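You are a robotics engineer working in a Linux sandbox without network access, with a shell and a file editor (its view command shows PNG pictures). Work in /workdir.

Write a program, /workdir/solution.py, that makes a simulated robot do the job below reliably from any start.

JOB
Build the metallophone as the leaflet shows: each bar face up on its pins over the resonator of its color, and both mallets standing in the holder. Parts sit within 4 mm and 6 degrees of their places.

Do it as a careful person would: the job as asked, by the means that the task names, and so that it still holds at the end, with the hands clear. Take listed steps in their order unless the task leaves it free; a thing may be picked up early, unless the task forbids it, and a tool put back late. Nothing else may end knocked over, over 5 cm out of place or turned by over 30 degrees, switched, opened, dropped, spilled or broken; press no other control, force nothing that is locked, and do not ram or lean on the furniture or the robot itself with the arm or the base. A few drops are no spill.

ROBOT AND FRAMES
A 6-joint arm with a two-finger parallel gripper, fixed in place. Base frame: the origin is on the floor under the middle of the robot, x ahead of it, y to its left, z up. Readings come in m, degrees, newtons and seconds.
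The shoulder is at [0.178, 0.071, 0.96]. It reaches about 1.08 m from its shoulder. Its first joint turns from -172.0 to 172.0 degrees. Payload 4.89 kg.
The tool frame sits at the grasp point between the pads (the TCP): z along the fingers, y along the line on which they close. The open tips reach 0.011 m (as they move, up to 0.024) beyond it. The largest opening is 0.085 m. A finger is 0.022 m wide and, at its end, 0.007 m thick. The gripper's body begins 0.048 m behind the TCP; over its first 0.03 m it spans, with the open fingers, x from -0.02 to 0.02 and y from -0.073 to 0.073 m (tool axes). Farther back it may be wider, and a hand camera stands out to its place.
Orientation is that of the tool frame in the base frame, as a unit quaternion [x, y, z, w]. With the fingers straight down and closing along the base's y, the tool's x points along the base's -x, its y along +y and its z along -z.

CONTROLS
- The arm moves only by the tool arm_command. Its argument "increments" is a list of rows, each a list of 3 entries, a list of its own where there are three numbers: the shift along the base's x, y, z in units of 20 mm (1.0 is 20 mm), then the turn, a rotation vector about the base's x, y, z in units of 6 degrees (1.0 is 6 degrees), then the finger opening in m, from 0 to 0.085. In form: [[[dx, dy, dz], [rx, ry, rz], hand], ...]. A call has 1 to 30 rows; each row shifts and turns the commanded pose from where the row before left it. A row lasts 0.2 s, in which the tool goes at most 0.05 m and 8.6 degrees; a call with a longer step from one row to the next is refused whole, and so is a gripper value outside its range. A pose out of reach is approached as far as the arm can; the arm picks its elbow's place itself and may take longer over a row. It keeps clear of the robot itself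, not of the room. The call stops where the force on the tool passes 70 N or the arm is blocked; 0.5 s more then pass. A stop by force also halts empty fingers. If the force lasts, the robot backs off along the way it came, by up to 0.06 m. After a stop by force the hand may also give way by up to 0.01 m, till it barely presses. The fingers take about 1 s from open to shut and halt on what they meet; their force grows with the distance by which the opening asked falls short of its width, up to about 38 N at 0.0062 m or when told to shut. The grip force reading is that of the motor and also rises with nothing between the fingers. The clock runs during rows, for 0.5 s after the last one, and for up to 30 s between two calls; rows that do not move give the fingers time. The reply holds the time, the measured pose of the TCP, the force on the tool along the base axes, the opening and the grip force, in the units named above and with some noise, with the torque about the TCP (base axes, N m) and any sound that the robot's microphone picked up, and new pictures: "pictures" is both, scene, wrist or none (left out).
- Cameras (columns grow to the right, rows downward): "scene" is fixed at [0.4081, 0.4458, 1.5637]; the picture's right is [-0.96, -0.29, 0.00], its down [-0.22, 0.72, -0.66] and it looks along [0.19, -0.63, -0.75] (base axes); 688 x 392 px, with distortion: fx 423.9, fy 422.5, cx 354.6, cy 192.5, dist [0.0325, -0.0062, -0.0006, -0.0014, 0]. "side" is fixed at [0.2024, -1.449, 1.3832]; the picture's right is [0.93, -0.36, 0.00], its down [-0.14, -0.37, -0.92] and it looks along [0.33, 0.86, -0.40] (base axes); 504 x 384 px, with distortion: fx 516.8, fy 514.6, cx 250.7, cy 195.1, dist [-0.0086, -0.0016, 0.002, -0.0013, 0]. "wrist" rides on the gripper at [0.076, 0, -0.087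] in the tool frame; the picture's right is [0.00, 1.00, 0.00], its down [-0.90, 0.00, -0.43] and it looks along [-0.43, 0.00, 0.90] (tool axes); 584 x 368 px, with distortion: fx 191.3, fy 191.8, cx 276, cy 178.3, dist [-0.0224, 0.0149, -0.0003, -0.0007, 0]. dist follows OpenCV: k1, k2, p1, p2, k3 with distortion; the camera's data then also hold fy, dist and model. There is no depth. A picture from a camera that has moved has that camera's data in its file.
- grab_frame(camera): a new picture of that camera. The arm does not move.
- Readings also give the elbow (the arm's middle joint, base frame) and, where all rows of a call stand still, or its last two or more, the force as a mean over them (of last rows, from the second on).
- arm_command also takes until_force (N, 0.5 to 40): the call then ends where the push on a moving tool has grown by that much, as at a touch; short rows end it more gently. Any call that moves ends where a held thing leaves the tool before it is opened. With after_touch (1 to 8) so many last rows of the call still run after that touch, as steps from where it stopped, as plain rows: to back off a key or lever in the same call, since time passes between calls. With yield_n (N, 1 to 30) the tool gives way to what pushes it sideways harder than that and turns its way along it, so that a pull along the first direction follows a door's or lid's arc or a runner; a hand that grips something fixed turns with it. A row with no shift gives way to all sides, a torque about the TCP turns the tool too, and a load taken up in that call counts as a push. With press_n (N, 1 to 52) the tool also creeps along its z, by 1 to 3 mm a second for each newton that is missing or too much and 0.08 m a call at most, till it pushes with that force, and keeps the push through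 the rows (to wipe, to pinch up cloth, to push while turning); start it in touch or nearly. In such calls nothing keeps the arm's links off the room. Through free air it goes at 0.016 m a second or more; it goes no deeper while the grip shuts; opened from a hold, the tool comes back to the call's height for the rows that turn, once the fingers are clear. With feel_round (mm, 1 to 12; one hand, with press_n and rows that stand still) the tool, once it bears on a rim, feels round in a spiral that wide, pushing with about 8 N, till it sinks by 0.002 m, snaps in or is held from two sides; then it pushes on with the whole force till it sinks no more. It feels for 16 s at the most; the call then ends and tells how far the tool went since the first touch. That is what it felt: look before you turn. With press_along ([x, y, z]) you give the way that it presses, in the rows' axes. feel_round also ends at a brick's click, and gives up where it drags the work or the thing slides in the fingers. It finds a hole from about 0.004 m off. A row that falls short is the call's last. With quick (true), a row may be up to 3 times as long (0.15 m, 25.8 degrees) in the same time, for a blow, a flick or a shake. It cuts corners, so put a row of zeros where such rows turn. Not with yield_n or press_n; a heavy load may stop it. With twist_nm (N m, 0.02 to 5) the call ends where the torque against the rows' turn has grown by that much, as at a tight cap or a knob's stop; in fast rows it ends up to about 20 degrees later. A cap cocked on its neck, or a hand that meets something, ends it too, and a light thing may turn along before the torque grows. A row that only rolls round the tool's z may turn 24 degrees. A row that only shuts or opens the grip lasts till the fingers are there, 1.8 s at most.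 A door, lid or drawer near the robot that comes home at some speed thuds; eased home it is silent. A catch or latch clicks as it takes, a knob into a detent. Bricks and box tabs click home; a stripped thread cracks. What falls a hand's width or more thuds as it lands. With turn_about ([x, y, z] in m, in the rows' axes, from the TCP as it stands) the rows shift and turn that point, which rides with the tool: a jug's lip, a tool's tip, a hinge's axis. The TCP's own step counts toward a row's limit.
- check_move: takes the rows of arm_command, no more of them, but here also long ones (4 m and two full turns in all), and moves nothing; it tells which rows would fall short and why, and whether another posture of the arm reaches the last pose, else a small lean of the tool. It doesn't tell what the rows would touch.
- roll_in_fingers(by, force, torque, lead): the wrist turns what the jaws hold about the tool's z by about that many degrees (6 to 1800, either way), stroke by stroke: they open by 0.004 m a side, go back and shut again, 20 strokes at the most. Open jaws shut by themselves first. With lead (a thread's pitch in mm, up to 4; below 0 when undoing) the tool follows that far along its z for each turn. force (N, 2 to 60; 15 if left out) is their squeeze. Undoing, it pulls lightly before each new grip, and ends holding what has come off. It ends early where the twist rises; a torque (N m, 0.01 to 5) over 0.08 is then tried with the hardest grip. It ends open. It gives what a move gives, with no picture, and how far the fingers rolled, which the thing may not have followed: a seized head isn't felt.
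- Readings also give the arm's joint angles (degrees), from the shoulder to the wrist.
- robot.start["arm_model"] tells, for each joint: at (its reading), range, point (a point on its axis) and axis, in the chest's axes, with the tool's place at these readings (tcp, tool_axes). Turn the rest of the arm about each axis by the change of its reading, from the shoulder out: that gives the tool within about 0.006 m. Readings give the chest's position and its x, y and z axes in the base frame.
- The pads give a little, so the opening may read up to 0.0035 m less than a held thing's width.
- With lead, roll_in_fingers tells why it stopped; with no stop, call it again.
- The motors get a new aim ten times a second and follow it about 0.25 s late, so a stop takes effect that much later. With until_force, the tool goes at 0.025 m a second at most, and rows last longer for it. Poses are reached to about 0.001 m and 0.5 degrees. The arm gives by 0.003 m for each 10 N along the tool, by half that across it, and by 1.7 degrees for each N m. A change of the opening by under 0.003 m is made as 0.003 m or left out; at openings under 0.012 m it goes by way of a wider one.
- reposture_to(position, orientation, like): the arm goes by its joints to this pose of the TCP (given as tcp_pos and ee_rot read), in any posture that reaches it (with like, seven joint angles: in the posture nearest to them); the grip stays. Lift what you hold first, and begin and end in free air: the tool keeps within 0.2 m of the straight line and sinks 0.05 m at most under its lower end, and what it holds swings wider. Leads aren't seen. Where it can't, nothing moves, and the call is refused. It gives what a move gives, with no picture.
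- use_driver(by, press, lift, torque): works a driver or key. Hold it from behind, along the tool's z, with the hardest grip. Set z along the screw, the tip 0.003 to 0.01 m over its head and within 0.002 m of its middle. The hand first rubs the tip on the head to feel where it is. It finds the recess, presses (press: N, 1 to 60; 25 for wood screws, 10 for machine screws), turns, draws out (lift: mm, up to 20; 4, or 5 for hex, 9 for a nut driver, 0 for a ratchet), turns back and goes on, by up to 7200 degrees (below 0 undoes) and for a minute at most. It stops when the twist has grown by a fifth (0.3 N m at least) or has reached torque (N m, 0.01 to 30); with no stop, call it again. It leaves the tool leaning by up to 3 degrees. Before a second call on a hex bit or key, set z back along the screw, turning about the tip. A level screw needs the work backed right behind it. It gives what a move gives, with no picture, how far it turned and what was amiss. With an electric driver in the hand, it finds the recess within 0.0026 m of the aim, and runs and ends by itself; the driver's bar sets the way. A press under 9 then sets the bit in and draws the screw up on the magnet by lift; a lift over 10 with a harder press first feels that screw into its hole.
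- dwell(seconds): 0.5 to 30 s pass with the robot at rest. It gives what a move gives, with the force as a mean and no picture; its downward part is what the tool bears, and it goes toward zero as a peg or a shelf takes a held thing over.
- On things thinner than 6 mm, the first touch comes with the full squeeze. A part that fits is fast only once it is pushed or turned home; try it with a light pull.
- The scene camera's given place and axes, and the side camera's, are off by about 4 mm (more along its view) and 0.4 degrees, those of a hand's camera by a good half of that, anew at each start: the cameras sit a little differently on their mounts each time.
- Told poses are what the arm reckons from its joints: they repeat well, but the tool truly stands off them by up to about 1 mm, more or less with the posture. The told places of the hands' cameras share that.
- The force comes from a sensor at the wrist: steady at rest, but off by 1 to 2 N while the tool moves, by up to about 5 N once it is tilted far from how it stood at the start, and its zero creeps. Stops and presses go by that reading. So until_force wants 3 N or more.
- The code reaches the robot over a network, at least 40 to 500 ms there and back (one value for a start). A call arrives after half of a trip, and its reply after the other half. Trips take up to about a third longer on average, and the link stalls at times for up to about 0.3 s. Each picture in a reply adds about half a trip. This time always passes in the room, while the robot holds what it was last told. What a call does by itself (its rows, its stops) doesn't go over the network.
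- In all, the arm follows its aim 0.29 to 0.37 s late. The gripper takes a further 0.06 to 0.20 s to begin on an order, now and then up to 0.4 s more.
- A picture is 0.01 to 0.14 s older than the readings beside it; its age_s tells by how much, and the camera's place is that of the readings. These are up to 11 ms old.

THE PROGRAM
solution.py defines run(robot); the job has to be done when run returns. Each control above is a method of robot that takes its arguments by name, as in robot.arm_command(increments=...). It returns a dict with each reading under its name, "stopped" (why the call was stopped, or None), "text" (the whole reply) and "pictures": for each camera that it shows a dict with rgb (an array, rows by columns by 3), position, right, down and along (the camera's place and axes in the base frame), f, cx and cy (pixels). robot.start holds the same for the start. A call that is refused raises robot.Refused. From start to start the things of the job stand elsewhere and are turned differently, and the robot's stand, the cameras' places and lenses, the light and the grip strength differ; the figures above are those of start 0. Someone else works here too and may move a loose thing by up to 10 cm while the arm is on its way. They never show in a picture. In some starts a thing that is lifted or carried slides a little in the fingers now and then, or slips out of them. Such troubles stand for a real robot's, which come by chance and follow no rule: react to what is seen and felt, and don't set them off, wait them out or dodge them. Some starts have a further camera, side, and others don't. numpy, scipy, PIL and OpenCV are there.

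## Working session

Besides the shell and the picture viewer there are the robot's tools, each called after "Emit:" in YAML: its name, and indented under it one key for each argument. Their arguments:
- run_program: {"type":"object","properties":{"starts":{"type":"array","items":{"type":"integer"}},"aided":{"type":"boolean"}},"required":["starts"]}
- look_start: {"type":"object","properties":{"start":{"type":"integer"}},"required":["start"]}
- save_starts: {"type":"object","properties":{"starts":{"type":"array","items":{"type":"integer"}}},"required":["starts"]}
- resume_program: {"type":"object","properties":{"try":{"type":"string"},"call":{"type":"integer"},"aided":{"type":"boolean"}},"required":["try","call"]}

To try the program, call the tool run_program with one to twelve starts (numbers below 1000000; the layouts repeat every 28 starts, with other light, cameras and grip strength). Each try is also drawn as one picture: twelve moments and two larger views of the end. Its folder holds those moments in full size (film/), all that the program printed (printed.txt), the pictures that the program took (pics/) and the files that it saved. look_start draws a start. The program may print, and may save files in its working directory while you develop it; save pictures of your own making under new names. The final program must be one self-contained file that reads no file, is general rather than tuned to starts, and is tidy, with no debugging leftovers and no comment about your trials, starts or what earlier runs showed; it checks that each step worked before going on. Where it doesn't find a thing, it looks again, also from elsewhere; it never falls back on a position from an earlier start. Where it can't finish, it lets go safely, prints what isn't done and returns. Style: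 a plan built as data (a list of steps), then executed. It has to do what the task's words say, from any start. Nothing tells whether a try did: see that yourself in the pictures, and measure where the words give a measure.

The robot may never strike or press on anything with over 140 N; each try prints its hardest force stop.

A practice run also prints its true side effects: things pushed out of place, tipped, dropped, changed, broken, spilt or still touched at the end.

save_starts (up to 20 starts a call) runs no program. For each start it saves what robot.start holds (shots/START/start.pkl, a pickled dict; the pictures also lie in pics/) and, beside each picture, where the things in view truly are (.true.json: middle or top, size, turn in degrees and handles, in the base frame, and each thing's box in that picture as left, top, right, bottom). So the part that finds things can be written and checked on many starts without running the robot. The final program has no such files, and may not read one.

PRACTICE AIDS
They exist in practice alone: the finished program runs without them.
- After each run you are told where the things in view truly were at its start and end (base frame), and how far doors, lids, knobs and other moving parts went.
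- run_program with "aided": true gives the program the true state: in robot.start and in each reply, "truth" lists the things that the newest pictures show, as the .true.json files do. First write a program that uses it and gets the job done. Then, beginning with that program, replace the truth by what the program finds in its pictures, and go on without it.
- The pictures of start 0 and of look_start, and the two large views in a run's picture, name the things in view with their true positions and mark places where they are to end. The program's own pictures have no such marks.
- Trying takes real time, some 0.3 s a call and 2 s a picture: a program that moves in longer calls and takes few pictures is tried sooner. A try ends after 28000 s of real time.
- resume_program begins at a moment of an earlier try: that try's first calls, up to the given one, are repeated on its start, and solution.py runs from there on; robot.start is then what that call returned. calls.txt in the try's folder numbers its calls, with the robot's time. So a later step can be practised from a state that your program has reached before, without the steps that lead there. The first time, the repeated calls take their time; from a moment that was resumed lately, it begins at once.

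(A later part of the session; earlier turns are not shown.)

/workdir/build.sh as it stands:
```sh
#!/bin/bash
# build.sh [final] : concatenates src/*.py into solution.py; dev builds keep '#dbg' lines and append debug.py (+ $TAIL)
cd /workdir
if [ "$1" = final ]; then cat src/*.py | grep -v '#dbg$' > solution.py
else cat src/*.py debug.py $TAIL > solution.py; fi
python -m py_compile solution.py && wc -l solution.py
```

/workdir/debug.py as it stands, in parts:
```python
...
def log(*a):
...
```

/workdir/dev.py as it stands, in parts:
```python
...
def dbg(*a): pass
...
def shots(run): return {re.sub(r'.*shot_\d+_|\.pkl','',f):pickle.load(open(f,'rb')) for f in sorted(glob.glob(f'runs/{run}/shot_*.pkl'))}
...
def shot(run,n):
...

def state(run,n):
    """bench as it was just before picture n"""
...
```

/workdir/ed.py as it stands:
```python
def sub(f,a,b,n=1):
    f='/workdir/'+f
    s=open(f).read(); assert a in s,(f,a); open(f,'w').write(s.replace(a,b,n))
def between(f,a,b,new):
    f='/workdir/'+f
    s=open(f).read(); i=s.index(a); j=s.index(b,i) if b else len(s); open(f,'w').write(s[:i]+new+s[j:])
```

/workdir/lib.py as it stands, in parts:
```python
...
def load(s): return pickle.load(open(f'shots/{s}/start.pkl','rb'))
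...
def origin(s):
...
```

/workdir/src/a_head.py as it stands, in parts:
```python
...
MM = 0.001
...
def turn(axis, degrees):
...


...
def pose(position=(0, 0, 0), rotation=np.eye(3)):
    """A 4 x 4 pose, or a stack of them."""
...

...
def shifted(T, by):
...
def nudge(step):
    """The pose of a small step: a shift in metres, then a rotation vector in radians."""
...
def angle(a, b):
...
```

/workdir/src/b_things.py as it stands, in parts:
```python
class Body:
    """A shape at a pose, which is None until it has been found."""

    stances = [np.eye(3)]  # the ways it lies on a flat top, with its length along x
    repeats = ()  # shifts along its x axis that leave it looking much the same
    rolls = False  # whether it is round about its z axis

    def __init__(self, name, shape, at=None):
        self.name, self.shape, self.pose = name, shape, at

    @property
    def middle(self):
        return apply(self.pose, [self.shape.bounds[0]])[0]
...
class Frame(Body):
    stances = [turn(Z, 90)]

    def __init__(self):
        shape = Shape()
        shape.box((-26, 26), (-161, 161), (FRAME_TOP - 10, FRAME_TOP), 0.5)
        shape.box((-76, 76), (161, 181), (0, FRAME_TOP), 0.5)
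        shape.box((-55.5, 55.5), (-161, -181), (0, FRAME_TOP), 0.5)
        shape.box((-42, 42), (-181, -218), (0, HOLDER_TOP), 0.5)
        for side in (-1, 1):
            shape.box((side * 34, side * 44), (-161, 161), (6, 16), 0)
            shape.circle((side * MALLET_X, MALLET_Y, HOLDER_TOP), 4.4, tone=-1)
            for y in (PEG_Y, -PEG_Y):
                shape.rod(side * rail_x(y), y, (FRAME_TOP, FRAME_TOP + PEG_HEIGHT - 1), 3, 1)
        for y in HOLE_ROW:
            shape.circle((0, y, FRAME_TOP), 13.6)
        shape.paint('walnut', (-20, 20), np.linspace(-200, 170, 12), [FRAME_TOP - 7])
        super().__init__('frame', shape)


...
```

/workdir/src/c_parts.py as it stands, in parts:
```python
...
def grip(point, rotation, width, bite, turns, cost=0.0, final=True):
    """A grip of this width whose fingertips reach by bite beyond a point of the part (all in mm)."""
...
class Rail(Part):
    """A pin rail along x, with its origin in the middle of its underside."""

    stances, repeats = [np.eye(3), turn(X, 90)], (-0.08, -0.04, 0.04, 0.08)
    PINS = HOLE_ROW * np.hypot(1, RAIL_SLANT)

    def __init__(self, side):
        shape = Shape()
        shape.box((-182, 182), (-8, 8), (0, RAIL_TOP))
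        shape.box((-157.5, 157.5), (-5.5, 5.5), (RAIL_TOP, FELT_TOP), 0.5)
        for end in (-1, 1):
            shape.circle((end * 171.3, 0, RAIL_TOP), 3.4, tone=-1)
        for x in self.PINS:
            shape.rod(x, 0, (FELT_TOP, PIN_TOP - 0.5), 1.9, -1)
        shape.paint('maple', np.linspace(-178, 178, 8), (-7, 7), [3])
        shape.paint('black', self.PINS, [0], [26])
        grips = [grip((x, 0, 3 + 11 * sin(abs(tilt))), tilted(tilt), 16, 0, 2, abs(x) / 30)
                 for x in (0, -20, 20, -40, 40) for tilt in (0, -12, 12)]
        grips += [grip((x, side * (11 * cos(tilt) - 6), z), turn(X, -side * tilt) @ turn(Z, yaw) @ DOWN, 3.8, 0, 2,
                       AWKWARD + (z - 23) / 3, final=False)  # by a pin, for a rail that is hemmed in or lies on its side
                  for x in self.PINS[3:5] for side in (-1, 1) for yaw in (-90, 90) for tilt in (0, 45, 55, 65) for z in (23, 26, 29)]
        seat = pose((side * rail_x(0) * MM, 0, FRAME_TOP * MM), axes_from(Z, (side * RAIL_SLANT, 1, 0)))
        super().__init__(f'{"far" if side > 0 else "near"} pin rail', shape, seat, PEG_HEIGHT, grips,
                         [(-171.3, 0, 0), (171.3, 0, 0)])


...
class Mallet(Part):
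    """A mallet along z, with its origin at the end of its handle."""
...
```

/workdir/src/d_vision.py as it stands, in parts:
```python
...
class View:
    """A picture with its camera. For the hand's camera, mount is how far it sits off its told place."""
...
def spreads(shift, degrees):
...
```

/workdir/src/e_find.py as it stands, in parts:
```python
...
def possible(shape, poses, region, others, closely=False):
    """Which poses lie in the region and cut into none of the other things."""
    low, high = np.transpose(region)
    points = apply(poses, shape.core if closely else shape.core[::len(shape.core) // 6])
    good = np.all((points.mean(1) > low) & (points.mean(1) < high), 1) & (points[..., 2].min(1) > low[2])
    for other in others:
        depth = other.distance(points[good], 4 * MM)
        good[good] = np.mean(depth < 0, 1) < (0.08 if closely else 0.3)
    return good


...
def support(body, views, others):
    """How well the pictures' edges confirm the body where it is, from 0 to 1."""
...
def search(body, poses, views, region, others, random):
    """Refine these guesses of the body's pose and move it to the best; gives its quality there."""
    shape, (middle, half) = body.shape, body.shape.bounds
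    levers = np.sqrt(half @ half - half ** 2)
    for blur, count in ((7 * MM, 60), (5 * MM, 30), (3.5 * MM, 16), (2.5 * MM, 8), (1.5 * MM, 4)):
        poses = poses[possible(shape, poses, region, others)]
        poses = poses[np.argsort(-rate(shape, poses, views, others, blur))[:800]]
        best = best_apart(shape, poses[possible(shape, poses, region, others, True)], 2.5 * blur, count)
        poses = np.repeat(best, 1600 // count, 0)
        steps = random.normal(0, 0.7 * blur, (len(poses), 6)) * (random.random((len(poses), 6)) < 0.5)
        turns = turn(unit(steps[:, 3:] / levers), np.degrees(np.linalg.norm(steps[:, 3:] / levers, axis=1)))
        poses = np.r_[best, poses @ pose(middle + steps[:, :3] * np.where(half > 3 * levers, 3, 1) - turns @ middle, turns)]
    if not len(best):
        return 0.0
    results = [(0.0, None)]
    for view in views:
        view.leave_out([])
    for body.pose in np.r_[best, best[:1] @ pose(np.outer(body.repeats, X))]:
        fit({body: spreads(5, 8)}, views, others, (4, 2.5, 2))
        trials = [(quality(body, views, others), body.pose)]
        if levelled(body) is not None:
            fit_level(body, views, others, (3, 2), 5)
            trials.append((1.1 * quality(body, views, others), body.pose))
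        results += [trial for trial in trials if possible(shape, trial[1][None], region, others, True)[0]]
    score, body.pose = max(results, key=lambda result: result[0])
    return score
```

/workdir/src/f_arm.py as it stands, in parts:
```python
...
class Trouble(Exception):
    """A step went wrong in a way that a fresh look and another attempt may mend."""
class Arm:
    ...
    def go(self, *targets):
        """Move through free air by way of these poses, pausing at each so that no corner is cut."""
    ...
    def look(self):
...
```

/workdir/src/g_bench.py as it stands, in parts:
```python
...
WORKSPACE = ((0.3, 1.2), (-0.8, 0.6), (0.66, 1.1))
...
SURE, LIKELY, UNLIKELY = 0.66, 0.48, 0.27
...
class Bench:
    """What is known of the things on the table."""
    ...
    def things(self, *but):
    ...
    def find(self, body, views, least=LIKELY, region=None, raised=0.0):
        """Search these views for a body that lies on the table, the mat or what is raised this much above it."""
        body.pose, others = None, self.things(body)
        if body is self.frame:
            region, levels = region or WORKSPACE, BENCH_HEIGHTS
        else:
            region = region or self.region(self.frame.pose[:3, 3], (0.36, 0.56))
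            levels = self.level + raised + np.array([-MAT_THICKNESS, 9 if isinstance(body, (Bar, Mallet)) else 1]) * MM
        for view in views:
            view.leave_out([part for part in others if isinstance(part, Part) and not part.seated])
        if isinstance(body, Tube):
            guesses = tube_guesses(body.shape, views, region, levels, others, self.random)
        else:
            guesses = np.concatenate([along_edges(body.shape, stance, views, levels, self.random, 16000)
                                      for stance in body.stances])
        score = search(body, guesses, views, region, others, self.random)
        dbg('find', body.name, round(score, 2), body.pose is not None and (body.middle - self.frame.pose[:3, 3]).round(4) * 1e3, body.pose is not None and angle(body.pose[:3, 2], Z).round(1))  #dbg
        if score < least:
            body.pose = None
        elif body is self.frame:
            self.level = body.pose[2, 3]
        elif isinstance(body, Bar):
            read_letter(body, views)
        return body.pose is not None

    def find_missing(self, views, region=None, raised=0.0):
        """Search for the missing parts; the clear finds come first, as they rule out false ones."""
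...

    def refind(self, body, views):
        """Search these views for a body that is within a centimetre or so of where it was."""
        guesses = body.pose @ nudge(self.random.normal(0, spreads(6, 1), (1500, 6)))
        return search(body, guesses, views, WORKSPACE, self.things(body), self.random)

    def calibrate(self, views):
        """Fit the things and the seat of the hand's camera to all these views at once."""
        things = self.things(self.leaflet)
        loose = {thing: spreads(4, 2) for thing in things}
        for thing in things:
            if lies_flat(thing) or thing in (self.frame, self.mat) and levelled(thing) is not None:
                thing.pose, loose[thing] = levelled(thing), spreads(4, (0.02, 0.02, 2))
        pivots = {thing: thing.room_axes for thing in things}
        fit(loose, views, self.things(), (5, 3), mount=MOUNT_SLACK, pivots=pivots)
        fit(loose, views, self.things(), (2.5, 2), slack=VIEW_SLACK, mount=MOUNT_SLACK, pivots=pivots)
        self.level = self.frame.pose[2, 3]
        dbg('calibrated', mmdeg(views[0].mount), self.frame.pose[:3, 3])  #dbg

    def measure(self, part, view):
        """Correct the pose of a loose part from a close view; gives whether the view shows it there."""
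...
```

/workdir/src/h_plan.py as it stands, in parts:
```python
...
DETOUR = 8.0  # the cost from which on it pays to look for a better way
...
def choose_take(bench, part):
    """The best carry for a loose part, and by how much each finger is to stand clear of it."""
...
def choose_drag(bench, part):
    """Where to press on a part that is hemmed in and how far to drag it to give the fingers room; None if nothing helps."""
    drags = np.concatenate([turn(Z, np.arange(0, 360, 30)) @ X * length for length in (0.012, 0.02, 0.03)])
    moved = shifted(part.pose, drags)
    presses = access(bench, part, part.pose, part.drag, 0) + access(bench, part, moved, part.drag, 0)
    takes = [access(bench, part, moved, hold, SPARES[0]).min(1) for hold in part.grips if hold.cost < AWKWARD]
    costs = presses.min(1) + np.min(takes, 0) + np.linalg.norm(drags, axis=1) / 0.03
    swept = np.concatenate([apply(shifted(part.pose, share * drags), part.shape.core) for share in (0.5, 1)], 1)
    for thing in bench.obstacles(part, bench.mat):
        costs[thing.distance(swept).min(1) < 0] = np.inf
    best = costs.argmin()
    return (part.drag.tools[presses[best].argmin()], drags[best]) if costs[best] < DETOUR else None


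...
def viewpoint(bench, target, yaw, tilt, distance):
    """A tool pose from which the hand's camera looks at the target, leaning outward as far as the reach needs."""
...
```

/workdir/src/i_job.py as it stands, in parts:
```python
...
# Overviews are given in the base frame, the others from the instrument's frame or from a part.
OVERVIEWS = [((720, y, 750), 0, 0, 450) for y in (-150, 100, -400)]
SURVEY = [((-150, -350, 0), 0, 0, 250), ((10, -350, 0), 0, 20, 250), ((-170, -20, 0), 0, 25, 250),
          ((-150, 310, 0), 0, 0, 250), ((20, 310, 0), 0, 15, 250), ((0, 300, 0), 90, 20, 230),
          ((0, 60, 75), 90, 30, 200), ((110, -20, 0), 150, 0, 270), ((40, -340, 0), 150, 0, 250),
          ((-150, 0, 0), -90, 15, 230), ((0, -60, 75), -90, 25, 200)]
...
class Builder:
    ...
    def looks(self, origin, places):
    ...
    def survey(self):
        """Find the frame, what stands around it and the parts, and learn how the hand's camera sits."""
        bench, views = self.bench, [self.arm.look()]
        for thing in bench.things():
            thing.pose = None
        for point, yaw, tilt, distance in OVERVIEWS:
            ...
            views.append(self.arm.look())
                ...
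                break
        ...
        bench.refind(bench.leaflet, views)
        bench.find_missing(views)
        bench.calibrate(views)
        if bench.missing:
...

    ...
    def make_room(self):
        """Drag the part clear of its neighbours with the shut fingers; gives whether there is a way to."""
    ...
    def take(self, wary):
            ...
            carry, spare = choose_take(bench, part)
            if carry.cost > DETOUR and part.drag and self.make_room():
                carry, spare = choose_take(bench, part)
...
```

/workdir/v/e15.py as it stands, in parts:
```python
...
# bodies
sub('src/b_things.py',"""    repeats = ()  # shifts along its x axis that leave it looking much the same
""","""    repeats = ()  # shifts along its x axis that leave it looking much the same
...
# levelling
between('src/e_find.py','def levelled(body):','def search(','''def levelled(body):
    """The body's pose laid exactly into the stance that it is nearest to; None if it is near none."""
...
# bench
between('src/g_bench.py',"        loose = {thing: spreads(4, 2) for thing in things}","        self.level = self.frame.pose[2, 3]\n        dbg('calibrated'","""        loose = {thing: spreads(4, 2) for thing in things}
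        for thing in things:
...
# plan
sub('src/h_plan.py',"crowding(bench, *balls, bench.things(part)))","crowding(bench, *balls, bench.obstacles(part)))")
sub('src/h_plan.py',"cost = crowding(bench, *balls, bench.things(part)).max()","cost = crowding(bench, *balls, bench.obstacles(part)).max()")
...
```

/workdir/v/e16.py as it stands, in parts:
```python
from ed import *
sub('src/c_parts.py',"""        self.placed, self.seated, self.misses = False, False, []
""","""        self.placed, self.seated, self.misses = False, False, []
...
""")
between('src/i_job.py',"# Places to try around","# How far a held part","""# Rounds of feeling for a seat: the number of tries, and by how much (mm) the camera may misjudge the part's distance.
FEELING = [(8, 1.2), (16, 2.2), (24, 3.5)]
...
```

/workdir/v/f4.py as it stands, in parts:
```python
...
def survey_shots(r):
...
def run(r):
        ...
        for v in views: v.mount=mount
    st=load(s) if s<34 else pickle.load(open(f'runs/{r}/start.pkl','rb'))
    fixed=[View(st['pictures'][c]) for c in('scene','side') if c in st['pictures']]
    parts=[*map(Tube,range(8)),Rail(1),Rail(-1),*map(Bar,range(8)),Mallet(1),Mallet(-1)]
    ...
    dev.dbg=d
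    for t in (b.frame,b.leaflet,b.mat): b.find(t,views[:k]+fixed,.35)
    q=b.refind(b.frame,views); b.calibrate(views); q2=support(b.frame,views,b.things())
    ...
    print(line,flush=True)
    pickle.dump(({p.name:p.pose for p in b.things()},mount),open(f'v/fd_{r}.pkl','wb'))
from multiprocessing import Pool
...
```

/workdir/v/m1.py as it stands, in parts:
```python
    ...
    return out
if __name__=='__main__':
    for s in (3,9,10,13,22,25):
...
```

```bash
cd /workdir; cat > v/f5.py <<'E'
import sys,time
from dev import *
import dev,os
exec(open('v/f4.py').read().split('def run')[0])
def setup(r):
    s=int(r.split('start')[1]); mount=np.eye(4)
    if r[:3]=='007': views=[View(c,mount,c['w']) for c in shots(r).values()]
    else:
        views=[shot(r,n) for n in survey_shots(r)]
        for v in views: v.mount=mount
    st=load(s) if s<34 else pickle.load(open(f'runs/{r}/start.pkl','rb'))
    fixed=[View(st['pictures'][c]) for c in('scene','side') if c in st['pictures']]
    parts=[*map(Tube,range(8)),Rail(1),Rail(-1),*map(Bar,range(8)),Mallet(1),Mallet(-1)]
    return Bench(parts),views,fixed,np.r_[origin(s%28),0]+[.75,-.252,.749]
def run(r):
    b,views,fixed,o=setup(r); out=r
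    for seed in range(3):
        b.random=np.random.default_rng(seed); Q={}
        dev.dbg=lambda w,*a: Q.__setitem__(a[0],a[1])
        for t in (b.frame,b.leaflet,b.mat): t.pose=None
        out+='\n   '
        for t,nom in ((b.frame,(0,-18.5,43.5)),(b.leaflet,(252,-17,105)),(b.mat,(-60,-18,-4.5))):
            if b.frame.pose is None and t is not b.frame: break
            try: b.find(t,views[:2]+fixed,.35)
            except TypeError: pass
            out+=f'{t.name} {Q.get(t.name)} '+('none' if t.pose is None else str(((t.middle-o)*1e3-nom).round()))+' '
    print(out,flush=True)
if __name__=='__main__':
    from multiprocessing import Pool
    cv2.setNumThreads(1)
    R=[r for r in sorted(os.listdir('runs')) if any(r.startswith(a) for a in sys.argv[1:])]
    with Pool(2) as p: p.map(run,R,1)
E
export OMP_NUM_THREADS=1; time python v/f5.py 014 007
```

```text
007_start18
   frame 0.58 [ 1.  1. -9.] leaflet 0.52 [-573. -330.   -1.] mat 0.67 [-1.  0. -1.] 
   frame 0.57 [-7. -1.  9.] leaflet 0.48 [-578. -287.    8.] mat 0.68 [-8. -9. 10.] 
   frame 0.57 [-3.  4. -3.] leaflet 0.67 [-8. -4.  8.] mat 0.69 [-2. -7. -1.] 
007_start13
   frame 0.69 [-0.  0. -4.] leaflet 0.86 [-2. -5. 14.] mat 0.74 [-3.  0.  7.] 
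   frame 0.7 [-1.  1. -4.] leaflet 0.86 [-2. -5. 14.] mat 0.75 [-0.  1. -3.] 
   frame 0.64 [-1. -0. -1.] leaflet 0.87 [-2. -5. 14.] mat 0.74 [-1. -2. -2.] 
007_start20
   frame 0.68 [-2. -2. -1.] leaflet 0.73 [-7. -9. 16.] mat 0.66 [-4. -3. -1.] 
   frame 0.68 [-2. -2. -2.] leaflet 0.73 [-7. -9. 16.] mat 0.66 [-4. -3. -1.] 
   frame 0.68 [-2. -2. -1.] leaflet 0.73 [-7. -9. 16.] mat 0.66 [-4. -3. -1.] 
007_start23
   frame 0.56 [  4.  -1. -16.] leaflet 0.7 [ 8. -4. -5.] mat 0.73 [ 1. -2. -5.] 
   frame 0.63 [ 0. -3. -0.] leaflet 0.67 [ 5. -0. -1.] mat 0.8 [ 0. -8. -5.] 
   frame 0.63 [ 1. -3. -0.] leaflet 0.71 [ 8. -4. -5.] mat 0.77 [ 1. -5. -4.] 
007_start38
   frame 0.55 [ 11. -11. -14.] leaflet 0.67 [ 18. -12. -11.] mat 0.67 [ 1. -6. -6.] 
   frame 0.55 [  9.  -9. -12.] leaflet 0.82 [ 23. -13.  -5.] mat 0.67 [ 1. -7. -9.] 
   frame 0.55 [ 11. -11. -14.] leaflet 0.82 [ 23. -13.  -5.] mat 0.68 [ 1. -7. -9.] 
007_start9
   frame 0.86 [ 1.  1. -1.] leaflet 0.68 [4. 1. 3.] mat 0.82 [ 1.  2. -5.] 
   frame 0.86 [ 1.  1. -1.] leaflet 0.68 [4. 1. 3.] mat 0.83 [0. 3. 0.] 
   frame 0.86 [ 1.  1. -1.] leaflet 0.78 [18.  9. -1.] mat 0.82 [ 1.  1. -1.] 
014_start0
   frame 0.68 [-1. -1. -4.] leaflet 0.76 [-2. -1.  2.] mat 0.77 [ 1. -2. -2.] 
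   frame 0.68 [-1. -1. -4.] leaflet 0.76 [-2. -1.  2.] mat 0.79 [ 1. -4. -3.] 
   frame 0.68 [-1. -1. -4.] leaflet 0.77 [-2. -1.  2.] mat 0.78 [ 1. -3. -2.] 
014_start10
   frame 0.74 [-1.  0. -2.] leaflet 0.84 [ 0. -1.  4.] mat 0.78 [-4.  0.  2.] 
   frame 0.74 [-1.  0. -2.] leaflet 0.84 [ 0. -1.  4.] mat 0.76 [-4.  0.  2.] 
   frame 0.6 [-1. 38. -2.] leaflet 0.84 [ 0. -1.  4.] mat 0.77 [-4.  0.  2.] 
014_start13
   frame 0.71 [-1.  0. -4.] leaflet 0.85 [-2. -4. 14.] mat 0.76 [ 1.  1. -4.] 
   frame 0.71 [-1.  0. -4.] leaflet 0.85 [-2. -4. 14.] mat 0.75 [-2. -3.  6.] 
   frame 0.6 [-0. -1.  0.] leaflet 0.86 [-2. -4. 14.] mat 0.74 [-1. -3.  6.] 
014_start19
   frame 0.69 [ 3.  1. -2.] leaflet 0.76 [2. 3. 5.] mat 0.79 [ 2.  2. -2.] 
   frame 0.69 [ 3.  1. -2.] leaflet 0.76 [2. 3. 5.] mat 0.79 [ 2.  2. -2.] 
   frame 0.69 [ 3.  1. -2.] leaflet 0.76 [2. 3. 5.] mat 0.79 [ 3.  2. -2.] 
014_start22
   frame 0.52 [-1.  4.  5.] leaflet 0.81 [ 9. -8.  3.] mat 0.81 [ 4. -3. -1.] 
   frame 0.61 [ 3. -0. -6.] leaflet 0.81 [ 9. -8.  3.] mat 0.78 [ 3. -3. -0.] 
   frame 0.64 [ 2.  1. -5.] leaflet 0.81 [ 9. -8.  3.] mat 0.78 [ 3. -2. -0.] 
014_start25
   frame 0.73 [-2. -1.  5.] leaflet 0.76 [ 9. -8. 13.] mat 0.74 [ 1. -4.  4.] 
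   frame 0.73 [-2. -1.  5.] leaflet 0.76 [ 9. -8. 13.] mat 0.8 [ 1. -0.  4.] 
   frame 0.73 [-2. -1.  5.] leaflet 0.76 [ 9. -8. 13.] mat 0.76 [ 1. -6.  3.] 
014_start3
   frame 0.7 [-3.  1.  2.] leaflet 0.77 [5. 2. 9.] mat 0.73 [-2.  3.  2.] 
   frame 0.7 [-3.  1.  2.] leaflet 0.77 [5. 2. 9.] mat 0.74 [-2.  3.  2.] 
   frame 0.7 [-3.  1.  2.] leaflet 0.77 [6. 2. 9.] mat 0.74 [-2.  3.  2.] 
014_start9
   frame 0.85 [ 1.  1. -1.] leaflet 0.69 [4. 1. 3.] mat 0.82 [ 0.  1. -1.] 
   frame 0.86 [ 1.  1. -0.] leaflet 0.69 [ 5. -0.  4.] mat 0.83 [ 1.  1. -0.] 
   frame 0.85 [ 1.  1. -1.] leaflet 0.69 [ 5. -0.  4.] mat 0.82 [ 1.  1. -0.] 
real	1m22.587s
user	2m36.510s
sys	0m0.833s
```

```bash
cd /workdir; python - <<'E'
from ed import *
sub('src/b_things.py',"    repeats = ()  # shifts along its x axis that leave it looking much the same","    repeats = np.zeros((0, 3))  # shifts that leave it looking much the same")
sub('src/b_things.py',"    stances = [turn(Z, 90)]\n","    stances, repeats = [turn(Z, 90)], np.outer((-0.04, 0.04), Y)\n")
sub('src/c_parts.py',"(-0.08, -0.04, 0.04, 0.08)","np.outer((-0.08, -0.04, 0.04, 0.08), X)")
sub('src/e_find.py',"best[:1] @ pose(np.outer(body.repeats, X))","best[:1] @ pose(body.repeats)")
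sub('src/e_find.py',"np.mean(depth < 0, 1) < (0.08 if closely else 0.3)","np.mean(depth < -1 * MM, 1) < (0.08 if closely else 0.3)")
sub('src/e_find.py',"""    if not len(best):
        return 0.0
    results = [(0.0, None)]
""","""    results = [(0.0, body.pose)]
""")
sub('src/e_find.py',"np.r_[best, best[:1] @ pose(body.repeats)]","np.r_[best, (best[:1, None] @ pose(body.repeats)).reshape(-1, 4, 4)]")
sub('src/g_bench.py',"""        body.pose, others = None, self.things(body)
""","""        others = self.things(body)
""")
sub('src/g_bench.py',"""        score = search(body, guesses, views, region, others, self.random)
        dbg""","""        score = search(body, guesses if body.pose is None else np.r_[[body.pose], guesses], views, region, others, self.random)
        dbg""")
between('src/g_bench.py',"    def refind(self","    def calibrate(",'''    def find_fixtures(self, views):
        """Search for the frame, the leaflet and the mat, three times each for the best; gives whether all were found."""
        for thing in self.things():
            thing.pose = None
        return all(any([self.find(thing, views, least) for least in (0.01, 0.01, LIKELY)][-1:])
                   for thing in (self.frame, self.leaflet, self.mat))

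    def refine_fixtures(self, views):
        """Measure them anew from closer views; gives whether these show them about where they were."""
        for thing in (self.frame, self.leaflet, self.mat, self.frame):
            guesses = thing.pose @ nudge(self.random.normal(0, spreads(8, 1), (1500, 6)))
            score = search(thing, guesses, views, WORKSPACE, [], self.random)
            self.calibrate(views)
        dbg('refined', round(score, 2))  #dbg
        return score > LIKELY

''')
sub('src/g_bench.py',"""        pivots = {thing: thing.room_axes for thing in things}
""","""        self.mat.pose[2, 3], loose[self.mat] = self.frame.pose[2, 3], spreads((6, 6, 0.01), (0.02, 0.02, 2))
        pivots = {thing: thing.room_axes for thing in things}
""")
sub('src/g_bench.py',"""        self.level = self.frame.pose[2, 3]
        dbg('calibrated'""","""        self.level = self.mat.pose[2, 3] = self.frame.pose[2, 3]
        dbg('calibrated'""")
between('src/i_job.py',"        bench, views = self.bench, [self.arm.look()]","        bench.find_missing(views)\n","""        bench, views = self.bench, []
        for point, yaw, tilt, distance in OVERVIEWS:
            self.arm.go(viewpoint(bench, np.multiply(point, MM), yaw + bench.random.uniform(-10, 10), tilt, distance * MM))
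            views.append(self.arm.look())
        if not bench.find_fixtures(views + self.room_views):
            raise Trouble('the frame, its mat and the leaflet were not all found')
        views += self.looks(bench.frame.pose[:3, 3], SURVEY)
        if not bench.refine_fixtures(views):
            raise Trouble('the frame is not where it was first seen')
""")
sub('src/i_job.py',"for y in (-150, 100, -400)]","for y in (100, -150, -400)]")
s=open('v/f4.py').read()
a=s.index("    for t in (b.frame,b.leaflet,b.mat): b.find"); e=s.index("    o=np.r_")
s=s[:a]+"""    b.random=np.random.default_rng(int(os.environ.get('SEED',0)))
    ok=b.find_fixtures(views[:k]+fixed); q=Q['frame']
    if not ok: print(r,'FIXTURES NOT FOUND',Q); return
    ok=b.refine_fixtures(views); q2=support(b.frame,views,b.things())
    b.find_missing(views); b.calibrate(views)
"""+s[e:]
open('v/f4.py','w').write(s)
E
sed -n '/def find_fixtures/,/def measure/p' src/g_bench.py; export OMP_NUM_THREADS=1; time timeout 570 python v/f4.py 007_start1 014_start3 014_start0 007_start38 007_start23 014_start10 014_start19
```

```text
    def find_fixtures(self, views):
        """Search for the frame, the leaflet and the mat, three times each for the best; gives whether all were found."""
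        for thing in self.things():
            thing.pose = None
        return all(any([self.find(thing, views, least) for least in (0.01, 0.01, LIKELY)][-1:])
                   for thing in (self.frame, self.leaflet, self.mat))

    def refine_fixtures(self, views):
        """Measure them anew from closer views; gives whether these show them about where they were."""
        for thing in (self.frame, self.leaflet, self.mat, self.frame):
            guesses = thing.pose @ nudge(self.random.normal(0, spreads(8, 1), (1500, 6)))
            score = search(thing, guesses, views, WORKSPACE, [], self.random)
            self.calibrate(views)
        dbg('refined', round(score, 2))  #dbg
        return score > LIKELY

    def calibrate(self, views):
        """Fit the things and the seat of the hand's camera to all these views at once."""
        things = self.things(self.leaflet)
        loose = {thing: spreads(4, 2) for thing in things}
        for thing in things:
            if lies_flat(thing) or thing in (self.frame, self.mat) and levelled(thing) is not None:
                thing.pose, loose[thing] = levelled(thing), spreads(4, (0.02, 0.02, 2))
        self.mat.pose[2, 3], loose[self.mat] = self.frame.pose[2, 3], spreads((6, 6, 0.01), (0.02, 0.02, 2))
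        pivots = {thing: thing.room_axes for thing in things}
        fit(loose, views, self.things(), (5, 3), mount=MOUNT_SLACK, pivots=pivots)
        fit(loose, views, self.things(), (2.5, 2), slack=VIEW_SLACK, mount=MOUNT_SLACK, pivots=pivots)
        self.level = self.mat.pose[2, 3] = self.frame.pose[2, 3]
        dbg('calibrated', mmdeg(views[0].mount), self.frame.pose[:3, 3])  #dbg

    def measure(self, part, view):
007_start13 t=85 fq0.70>0.84 F[ 0.8  0.2 -4.9] m[ 1.2 -0.4  0.4] | white  q0.73 [-259. -166.    6.] t81.9 
007_start18 t=99 fq0.58>0.84 F[-0.5 -1.2 -1.2] m[ 0.3  0.3 -5.6] | white  q0.67 [130. -37.   7.] t81.9 | G bar q0.57 e0 t0.0 
007_start23 t=89 fq0.63>0.82 F[ 0.7 -1.2 -6.1] m[-1.3 -2.4  3.9] | white  q0.65 [128. -49.   6.] t81.9 
007_start38 t=92 fq0.55>0.76 F[-1.1  0.4  3.2] m[ 1.4  3.7 -2.1] | mat q0.67 [-58. -19.  -4.] t0.1 | white  q0.67 [-137. -244.   19.] t0.0 | near p q0.67 e1 t16.2 | low C  q0.77 e1 t7.5 | near m q0.70 [  36. -346.   16.] t91.3 
014_start0 t=115 fq0.68>0.80 F[ 0.9  1.2 -1.6] m[0.1 0.9 1. ] | white  q0.61 [ 136. -121.   11.] t59.9 
014_start10 t=100 fq0.74>0.81 F[-0.7 -0.2 -0.8] m[ 0.3 -0.5  2.7] | white  q0.72 [-137. -244.   19.] t0.0 | far pi q0.75 e0 t16.6 
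014_start19 t=132 fq0.69>0.76 F[-0.1  1.9 -5.7] m[ 1.5 -5.   2.2] | white  q0.65 [ -21. -254.   19.] t0.0 | G bar q0.61 e1 t37.8 
014_start3 t=146 fq0.70>0.78 F[-1.3  0.9 -5.7] m[ 0.7 -4.5  7.6] | white  q0.73 [ -22. -254.   19.] t0.0 
real	7m17.481s
user	13m31.437s
sys	0m17.176s
```

```bash
cd /workdir; python - <<'E'
from ed import *
sub('src/g_bench.py',"""        self.mat.pose[2, 3], loose[self.mat] = self.frame.pose[2, 3], spreads((6, 6, 0.01), (0.02, 0.02, 2))
""","")
sub('src/g_bench.py',"""        things = self.things(self.leaflet)
        loose""","""        things, self.mat.pose[2, 3] = self.things(self.leaflet), self.frame.pose[2, 3]
        loose""")
between('src/g_bench.py',"        return all(any([","    def refine_fixtures","""        for thing in (self.frame, self.leaflet, self.mat):
            for least in (0.01, 0.01, LIKELY):
                self.find(thing, views, least)
            if thing.pose is None:
                return False
        return True

""")
s=open('v/f4.py').read()
s=s.replace("    b.find_missing(views); b.calibrate(views)\n","    if os.environ.get('QUICK'): parts=[]\n    else: b.find_missing(views); b.calibrate(views)\n")
s=s.replace("    pickle.dump(","    if parts: pickle.dump(")
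open('v/f4.py','w').write(s)
E
export OMP_NUM_THREADS=1; time QUICK=1 timeout 570 python v/f4.py 007 014
```

```text
007_start18 t=28 fq0.58>0.84 F[-0.4 -1.2 -0.2] m[ 0.5  0.9 -6.4] 
007_start13 t=30 fq0.70>0.84 F[ 1.1  0.2 -0.7] m[ 1.3  2.5 -2.7] 
007_start20 t=26 fq0.68>0.86 F[-0.2  0.6  1. ] m[ 1.6  3.2 -1.5] 
007_start23 t=25 fq0.63>0.82 F[ 1.1 -1.  -1.1] m[-1.1  1.3  0.1] 
007_start38 t=21 fq0.55>0.76 F[-1.6  0.7 -0.4] m[1.4 1.1 0.2] | mat q0.67 [-57. -20.  -4.] t0.1 
007_start9 t=22 fq0.86>0.86 F[ 0.8 -0.3 -0.6] m[ 0.5 -0.4  0.2] 
014_start0 t=21 fq0.68>0.79 F[ 0.8  1.6 -1.9] m[0.  0.7 0.9] 
014_start10 t=22 fq0.74>0.81 F[-0.7 -0.6  0.6] m[-0.   0.7  1.5] 
014_start13 t=20 fq0.71>0.82 F[ 0.2  0.8 -1.9] m[ 0.9  2.  -2. ] 
014_start19 t=21 fq0.69>0.76 F[-0.1  1.7 -0.6] m[ 1.  -1.7 -2. ] 
014_start22 t=22 fq0.63>0.86 F[-0.5  0.1 -1.3] m[-1.4 -0.2 -4.8] 
014_start25 t=22 fq0.73>0.86 F[-1.5  0.2  1.6] m[-0.1  1.3  2.8] | mat q0.74 [-58. -20.  -4.] t0.1 
014_start3 t=22 fq0.70>0.78 F[-1.1  0.6 -0.1] m[ 0.8 -1.2  3.5] 
014_start9 t=22 fq0.85>0.86 F[ 0.9  0.1 -0.7] m[ 0.6  0.5 -0.4] 
real	2m45.934s
user	5m20.307s
sys	0m2.654s
```

```bash
cd /workdir; export OMP_NUM_THREADS=1; grep -n "pic" runs/014_start0/log.txt | sed -n '/c249\|c251\|c246/p' | cut -c1-140; cat > v/d1.py <<'E'
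from dev import *
import time
n=int(re.search(r'pic(\d+)',[l for l in open('runs/014_start0/log.txt') if ' c251 ' in l][0]).group(1))
b,v=state('014_start0',n); p=b.part
print(p.name,p.pose[:3,3],[q.pose[:3,3] for q in b.parts if q.name=='high C bar'])
t=time.time(); c,s=choose_take(b,p); print(c.cost,time.time()-t)
r=choose_drag(b,p); print(r,time.time()-t)
print(b.measure(p,v), angle(p.pose[:3,2],Z))
p.pose=shifted(p.pose,r[1]); c,s=choose_take(b,p); print(c.cost,s,c.rest is None)
E
python v/d1.py; TAIL= ./build.sh
```

```text
562:   c246 t=607.9 n=1 p=[ 587.3 -533.5  914.1] f=[-0.1, 0.7, 0.1] w=84.8 g=0.0 {'pictures': 'wrist'}   pic84
567:   c249 t=618.4 n=1 p=[ 552.8 -518.1  909.3] f=[0.2, 0.6, 0.7] w=84.8 g=0.2 {'pictures': 'wrist'}   pic85
574:   c251 t=631.0 n=1 p=[ 552.8 -596.6  828.2] f=[0.2, 0.8, 1.1] w=40.4 g=0.0 {'pictures': 'wrist'}   pic86
G bar [ 0.5704 -0.5975  0.7637] [array([ 0.6071, -0.5992,  0.7634])]
8.175788550402933 3.044154167175293
(array([[-1.    ,  0.    ,  0.    ,  0.    ],
       [ 0.    ,  1.    ,  0.    ,  0.    ],
       [ 0.    ,  0.    , -1.    ,  0.0242],
       [ 0.    ,  0.    ,  0.    ,  1.    ]]), array([-0.012,  0.   ,  0.   ])) 3.3363564014434814
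True 0.0005084514173240571
1.3422722487954302 0.007 True
1723 solution.py
```

```bash
cd /workdir; python - <<'E'
from ed import *
sub('src/h_plan.py',"for length in (0.012, 0.02, 0.03)])","for length in (0, 0.014, 0.022, 0.03)])")
sub('src/h_plan.py',"if costs[best] < DETOUR else None","if costs[best] < DETOUR and drags[best].any() else None")
sub('src/h_plan.py',"np.linalg.norm(drags, axis=1) / 0.03\n","np.linalg.norm(drags, axis=1) / 0.015\n")
sub('src/i_job.py',"if carry.cost > DETOUR and part.drag and self.make_room():","if part.drag and (part.misses or not (carry.grip and carry.grip.final)) and self.make_room():")
E
export OMP_NUM_THREADS=1; python v/d1.py | tail -4; TAIL= ./build.sh
```

```text
       [ 0.    ,  0.    , -1.    ,  0.0242],
       [ 0.    ,  0.    ,  0.    ,  1.    ]]), array([-0.014,  0.   ,  0.   ])) 3.431291103363037
True 0.0005084514173240571
1.2857173284730647 0.007 True
1723 solution.py
```

Emit:
run_program:
  starts: [0,57,47,49]

```text
start 0: the program ran to its end; ended at 1096 s after 400 calls; force stops 0; side effects: none; picture: runs/015_start0/film.png
truly, at the start (base frame, m): pin rail middle [0.56, -0.27, 0.765], turned -90.0 degrees; pin rail middle [0.615, -0.27, 0.765], turned -90.0 degrees; low c tone bar middle [0.718, 0.06, 0.76], turned -90.0 degrees; red resonator middle [0.728, -0.566, 0.788], turned -90.0 degrees; d tone bar middle [0.55, 0.06, 0.76], turned -90.0 degrees; orange resonator middle [0.668, -0.626, 0.784], turned -90.0 degrees; e tone bar middle [0.83, 0.06, 0.76], turned -90.0 degrees; yellow resonator middle [0.728, -0.686, 0.78], turned -90.0 degrees; f tone bar middle [0.606, 0.06, 0.76], turned -90.0 degrees; green resonator middle [0.668, -0.506, 0.778], turned -90.0 degrees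; g tone bar middle [0.55, -0.6, 0.76], turned -90.0 degrees; blue resonator middle [0.656, -0.685, 0.775], turned -157.0 degrees; a tone bar middle [0.763, 0.073, 0.76], turned -87.0 degrees; purple resonator middle [0.739, -0.633, 0.772], turned -125.0 degrees; b tone bar middle [0.662, 0.06, 0.76], turned -90.0 degrees; pink resonator middle [0.668, -0.566, 0.769], turned -90.0 degrees
truly, at the end (base frame, m): pin rail middle [0.797, -0.251, 0.841], turned -93.0 degrees; pin rail middle [0.704, -0.251, 0.841], turned -86.0 degrees; low c tone bar middle [0.75, -0.11, 0.846], turned 0.0 degrees; red resonator middle [0.751, -0.111, 0.798], turned -62.0 degrees; d tone bar middle [0.75, -0.151, 0.846], turned 1.0 degrees; orange resonator middle [0.751, -0.151, 0.802], turned -64.0 degrees; e tone bar middle [0.808, -0.021, 0.757], turned 5.0 degrees; yellow resonator middle [0.751, -0.191, 0.806], turned -123.0 degrees; f tone bar middle [0.606, 0.06, 0.76], turned -90.0 degrees; green resonator middle [0.751, -0.231, 0.808], turned -69.0 degrees; g tone bar middle [0.55, -0.6, 0.76], turned -90.0 degrees; blue resonator middle [0.75, -0.271, 0.811], turned -174.0 degrees; a tone bar middle [0.763, 0.073, 0.76], turned -87.0 degrees; purple resonator middle [0.75, -0.311, 0.814], turned -156.0 degrees; b tone bar middle [0.662, 0.06, 0.76], turned -90.0 degrees; pink resonator middle [0.751, -0.351, 0.817], turned -79.0 degrees
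Could not fit the E bar: no grip on it is in reach and clear of the other things. Not done: fit the E bar, fit the F bar, fit the G bar, fit the A bar, fit the B bar, fit the high C bar, fit the far mallet, fit the near mallet, inspect the instrument.

start 57: the program ran to its end; ended at 1643 s after 578 calls; force stops 0; side effects: none; picture: runs/015_start57/film.png
truly, at the start (base frame, m): pin rail middle [0.56, -0.27, 0.765], turned -90.0 degrees; pin rail middle [0.615, -0.27, 0.765], turned -90.0 degrees; low c tone bar middle [0.718, 0.06, 0.76], turned -90.0 degrees; red resonator middle [0.727, -0.611, 0.788], turned 0.0 degrees; d tone bar middle [0.55, 0.06, 0.76], turned -90.0 degrees; orange resonator middle [0.668, -0.626, 0.784], turned -90.0 degrees; e tone bar middle [0.83, 0.06, 0.76], turned -90.0 degrees; yellow resonator middle [0.728, -0.686, 0.78], turned -90.0 degrees; f tone bar middle [0.606, 0.06, 0.76], turned -90.0 degrees; green resonator middle [0.538, -0.511, 0.778], turned 86.0 degrees; g tone bar middle [0.524, -0.661, 0.757], turned -73.0 degrees; blue resonator middle [0.668, -0.686, 0.775], turned -90.0 degrees; a tone bar middle [0.774, 0.06, 0.76], turned -90.0 degrees; purple resonator middle [0.656, -0.5, 0.772], turned -86.0 degrees; b tone bar middle [0.662, 0.06, 0.76], turned -90.0 degrees; pink resonator middle [0.668, -0.566, 0.769], turned -90.0 degrees
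truly, at the end (base frame, m): pin rail middle [0.704, -0.252, 0.841], turned -87.0 degrees; pin rail middle [0.796, -0.252, 0.841], turned -93.0 degrees; low c tone bar middle [0.749, -0.113, 0.846], turned 0.0 degrees; red resonator middle [0.75, -0.113, 0.798], turned 36.0 degrees; d tone bar middle [0.749, -0.152, 0.846], turned 0.0 degrees; orange resonator middle [0.75, -0.153, 0.802], turned -78.0 degrees; e tone bar middle [0.75, -0.191, 0.846], turned 0.0 degrees; yellow resonator middle [0.75, -0.192, 0.806], turned -133.0 degrees; f tone bar middle [0.75, -0.232, 0.846], turned 0.0 degrees; green resonator middle [0.75, -0.232, 0.808], turned 123.0 degrees; g tone bar middle [0.75, -0.273, 0.846], turned 0.0 degrees; blue resonator middle [0.75, -0.272, 0.811], turned -96.0 degrees; a tone bar middle [0.749, -0.312, 0.846], turned 0.0 degrees; purple resonator middle [0.75, -0.312, 0.814], turned -70.0 degrees; b tone bar middle [0.749, -0.352, 0.846], turned 0.0 degrees; pink resonator middle [0.75, -0.353, 0.817], turned -79.0 degrees
Could not fit the near mallet: no grip on it is in reach and clear of the other things. Not done: fit the near mallet, inspect the instrument.

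start 47: the program ran to its end; ended at 1301 s after 488 calls; force stops 0; side effects: none; picture: runs/015_start47/film.png
truly, at the start (base frame, m): pin rail middle [0.66, -0.12, 0.765], turned -90.0 degrees; pin rail middle [0.715, -0.12, 0.765], turned -90.0 degrees; low c tone bar middle [0.818, 0.21, 0.76], turned -90.0 degrees; red resonator middle [0.828, -0.416, 0.788], turned -90.0 degrees; d tone bar middle [0.65, 0.21, 0.76], turned -90.0 degrees; orange resonator middle [0.765, -0.459, 0.784], turned -61.0 degrees; e tone bar middle [0.93, 0.21, 0.76], turned -90.0 degrees; yellow resonator middle [0.837, -0.543, 0.78], turned -70.0 degrees; f tone bar middle [0.706, 0.21, 0.76], turned -90.0 degrees; green resonator middle [0.768, -0.356, 0.778], turned -90.0 degrees; g tone bar middle [0.616, -0.473, 0.751], turned -90.0 degrees; blue resonator middle [0.768, -0.536, 0.775], turned -90.0 degrees; a tone bar middle [0.874, 0.21, 0.76], turned -90.0 degrees; purple resonator middle [0.828, -0.476, 0.772], turned -90.0 degrees; b tone bar middle [0.762, 0.21, 0.76], turned -90.0 degrees; pink resonator middle [0.705, -0.346, 0.769], turned -123.0 degrees
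truly, at the end (base frame, m): pin rail middle [0.804, -0.102, 0.841], turned -87.0 degrees; pin rail middle [0.896, -0.102, 0.841], turned -93.0 degrees; low c tone bar middle [0.85, 0.037, 0.846], turned 0.0 degrees; red resonator middle [0.851, 0.038, 0.798], turned -50.0 degrees; d tone bar middle [0.85, -0.003, 0.846], turned 0.0 degrees; orange resonator middle [0.85, -0.003, 0.802], turned -33.0 degrees; e tone bar middle [0.85, -0.043, 0.846], turned 0.0 degrees; yellow resonator middle [0.85, -0.043, 0.806], turned -124.0 degrees; f tone bar middle [0.85, -0.082, 0.846], turned 0.0 degrees; green resonator middle [0.85, -0.082, 0.808], turned -70.0 degrees; g tone bar middle [0.706, -0.287, 0.753], turned -9.0 degrees; blue resonator middle [0.85, -0.122, 0.811], turned -112.0 degrees; a tone bar middle [0.874, 0.21, 0.76], turned -90.0 degrees; purple resonator middle [0.85, -0.162, 0.814], turned 172.0 degrees; b tone bar middle [0.762, 0.21, 0.76], turned -90.0 degrees; pink resonator middle [0.85, -0.202, 0.817], turned -115.0 degrees
Could not fit the G bar: it was not found. Not done: fit the G bar, fit the A bar, fit the B bar, fit the high C bar, fit the far mallet, fit the near mallet, inspect the instrument.

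start 49: the program ran to its end; ended at 1340 s after 566 calls; force stops 0; side effects: none; picture: runs/015_start49/film.png
truly, at the start (base frame, m): pin rail middle [0.61, -0.12, 0.765], turned -90.0 degrees; pin rail middle [0.665, -0.12, 0.765], turned -90.0 degrees; low c tone bar middle [0.768, 0.21, 0.76], turned -90.0 degrees; red resonator middle [0.726, -0.481, 0.788], turned -156.0 degrees; d tone bar middle [0.6, 0.21, 0.76], turned -90.0 degrees; orange resonator middle [0.66, -0.348, 0.784], turned 12.0 degrees; e tone bar middle [0.88, 0.21, 0.76], turned -90.0 degrees; yellow resonator middle [0.778, -0.536, 0.78], turned -90.0 degrees; f tone bar middle [0.656, 0.21, 0.76], turned -90.0 degrees; green resonator middle [0.718, -0.356, 0.778], turned -90.0 degrees; g tone bar middle [0.577, -0.434, 0.758], turned -78.0 degrees; blue resonator middle [0.718, -0.536, 0.775], turned -90.0 degrees; a tone bar middle [0.824, 0.21, 0.76], turned -90.0 degrees; purple resonator middle [0.782, -0.439, 0.772], turned 20.0 degrees; b tone bar middle [0.712, 0.21, 0.76], turned -90.0 degrees; pink resonator middle [0.718, -0.416, 0.769], turned -90.0 degrees
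truly, at the end (base frame, m): pin rail middle [0.847, -0.102, 0.841], turned -93.0 degrees; pin rail middle [0.754, -0.101, 0.841], turned -87.0 degrees; low c tone bar middle [0.8, 0.039, 0.846], turned 0.0 degrees; red resonator middle [0.8, 0.038, 0.798], turned -114.0 degrees; d tone bar middle [0.8, -0.002, 0.846], turned 0.0 degrees; orange resonator middle [0.8, -0.002, 0.802], turned 101.0 degrees; e tone bar middle [0.8, -0.042, 0.846], turned 0.0 degrees; yellow resonator middle [0.8, -0.042, 0.806], turned -109.0 degrees; f tone bar middle [0.8, -0.082, 0.846], turned 0.0 degrees; green resonator middle [0.8, -0.082, 0.808], turned -78.0 degrees; g tone bar middle [0.8, -0.122, 0.846], turned 0.0 degrees; blue resonator middle [0.8, -0.122, 0.811], turned -69.0 degrees; a tone bar middle [0.8, -0.162, 0.846], turned 0.0 degrees; purple resonator middle [0.8, -0.161, 0.814], turned 33.0 degrees; b tone bar middle [0.8, -0.202, 0.846], turned 0.0 degrees; pink resonator middle [0.8, -0.202, 0.817], turned -170.0 degrees
Could not fit the far mallet: no grip on it is in reach and clear of the other things. Not done: fit the far mallet, fit the near mallet, inspect the instrument.
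```

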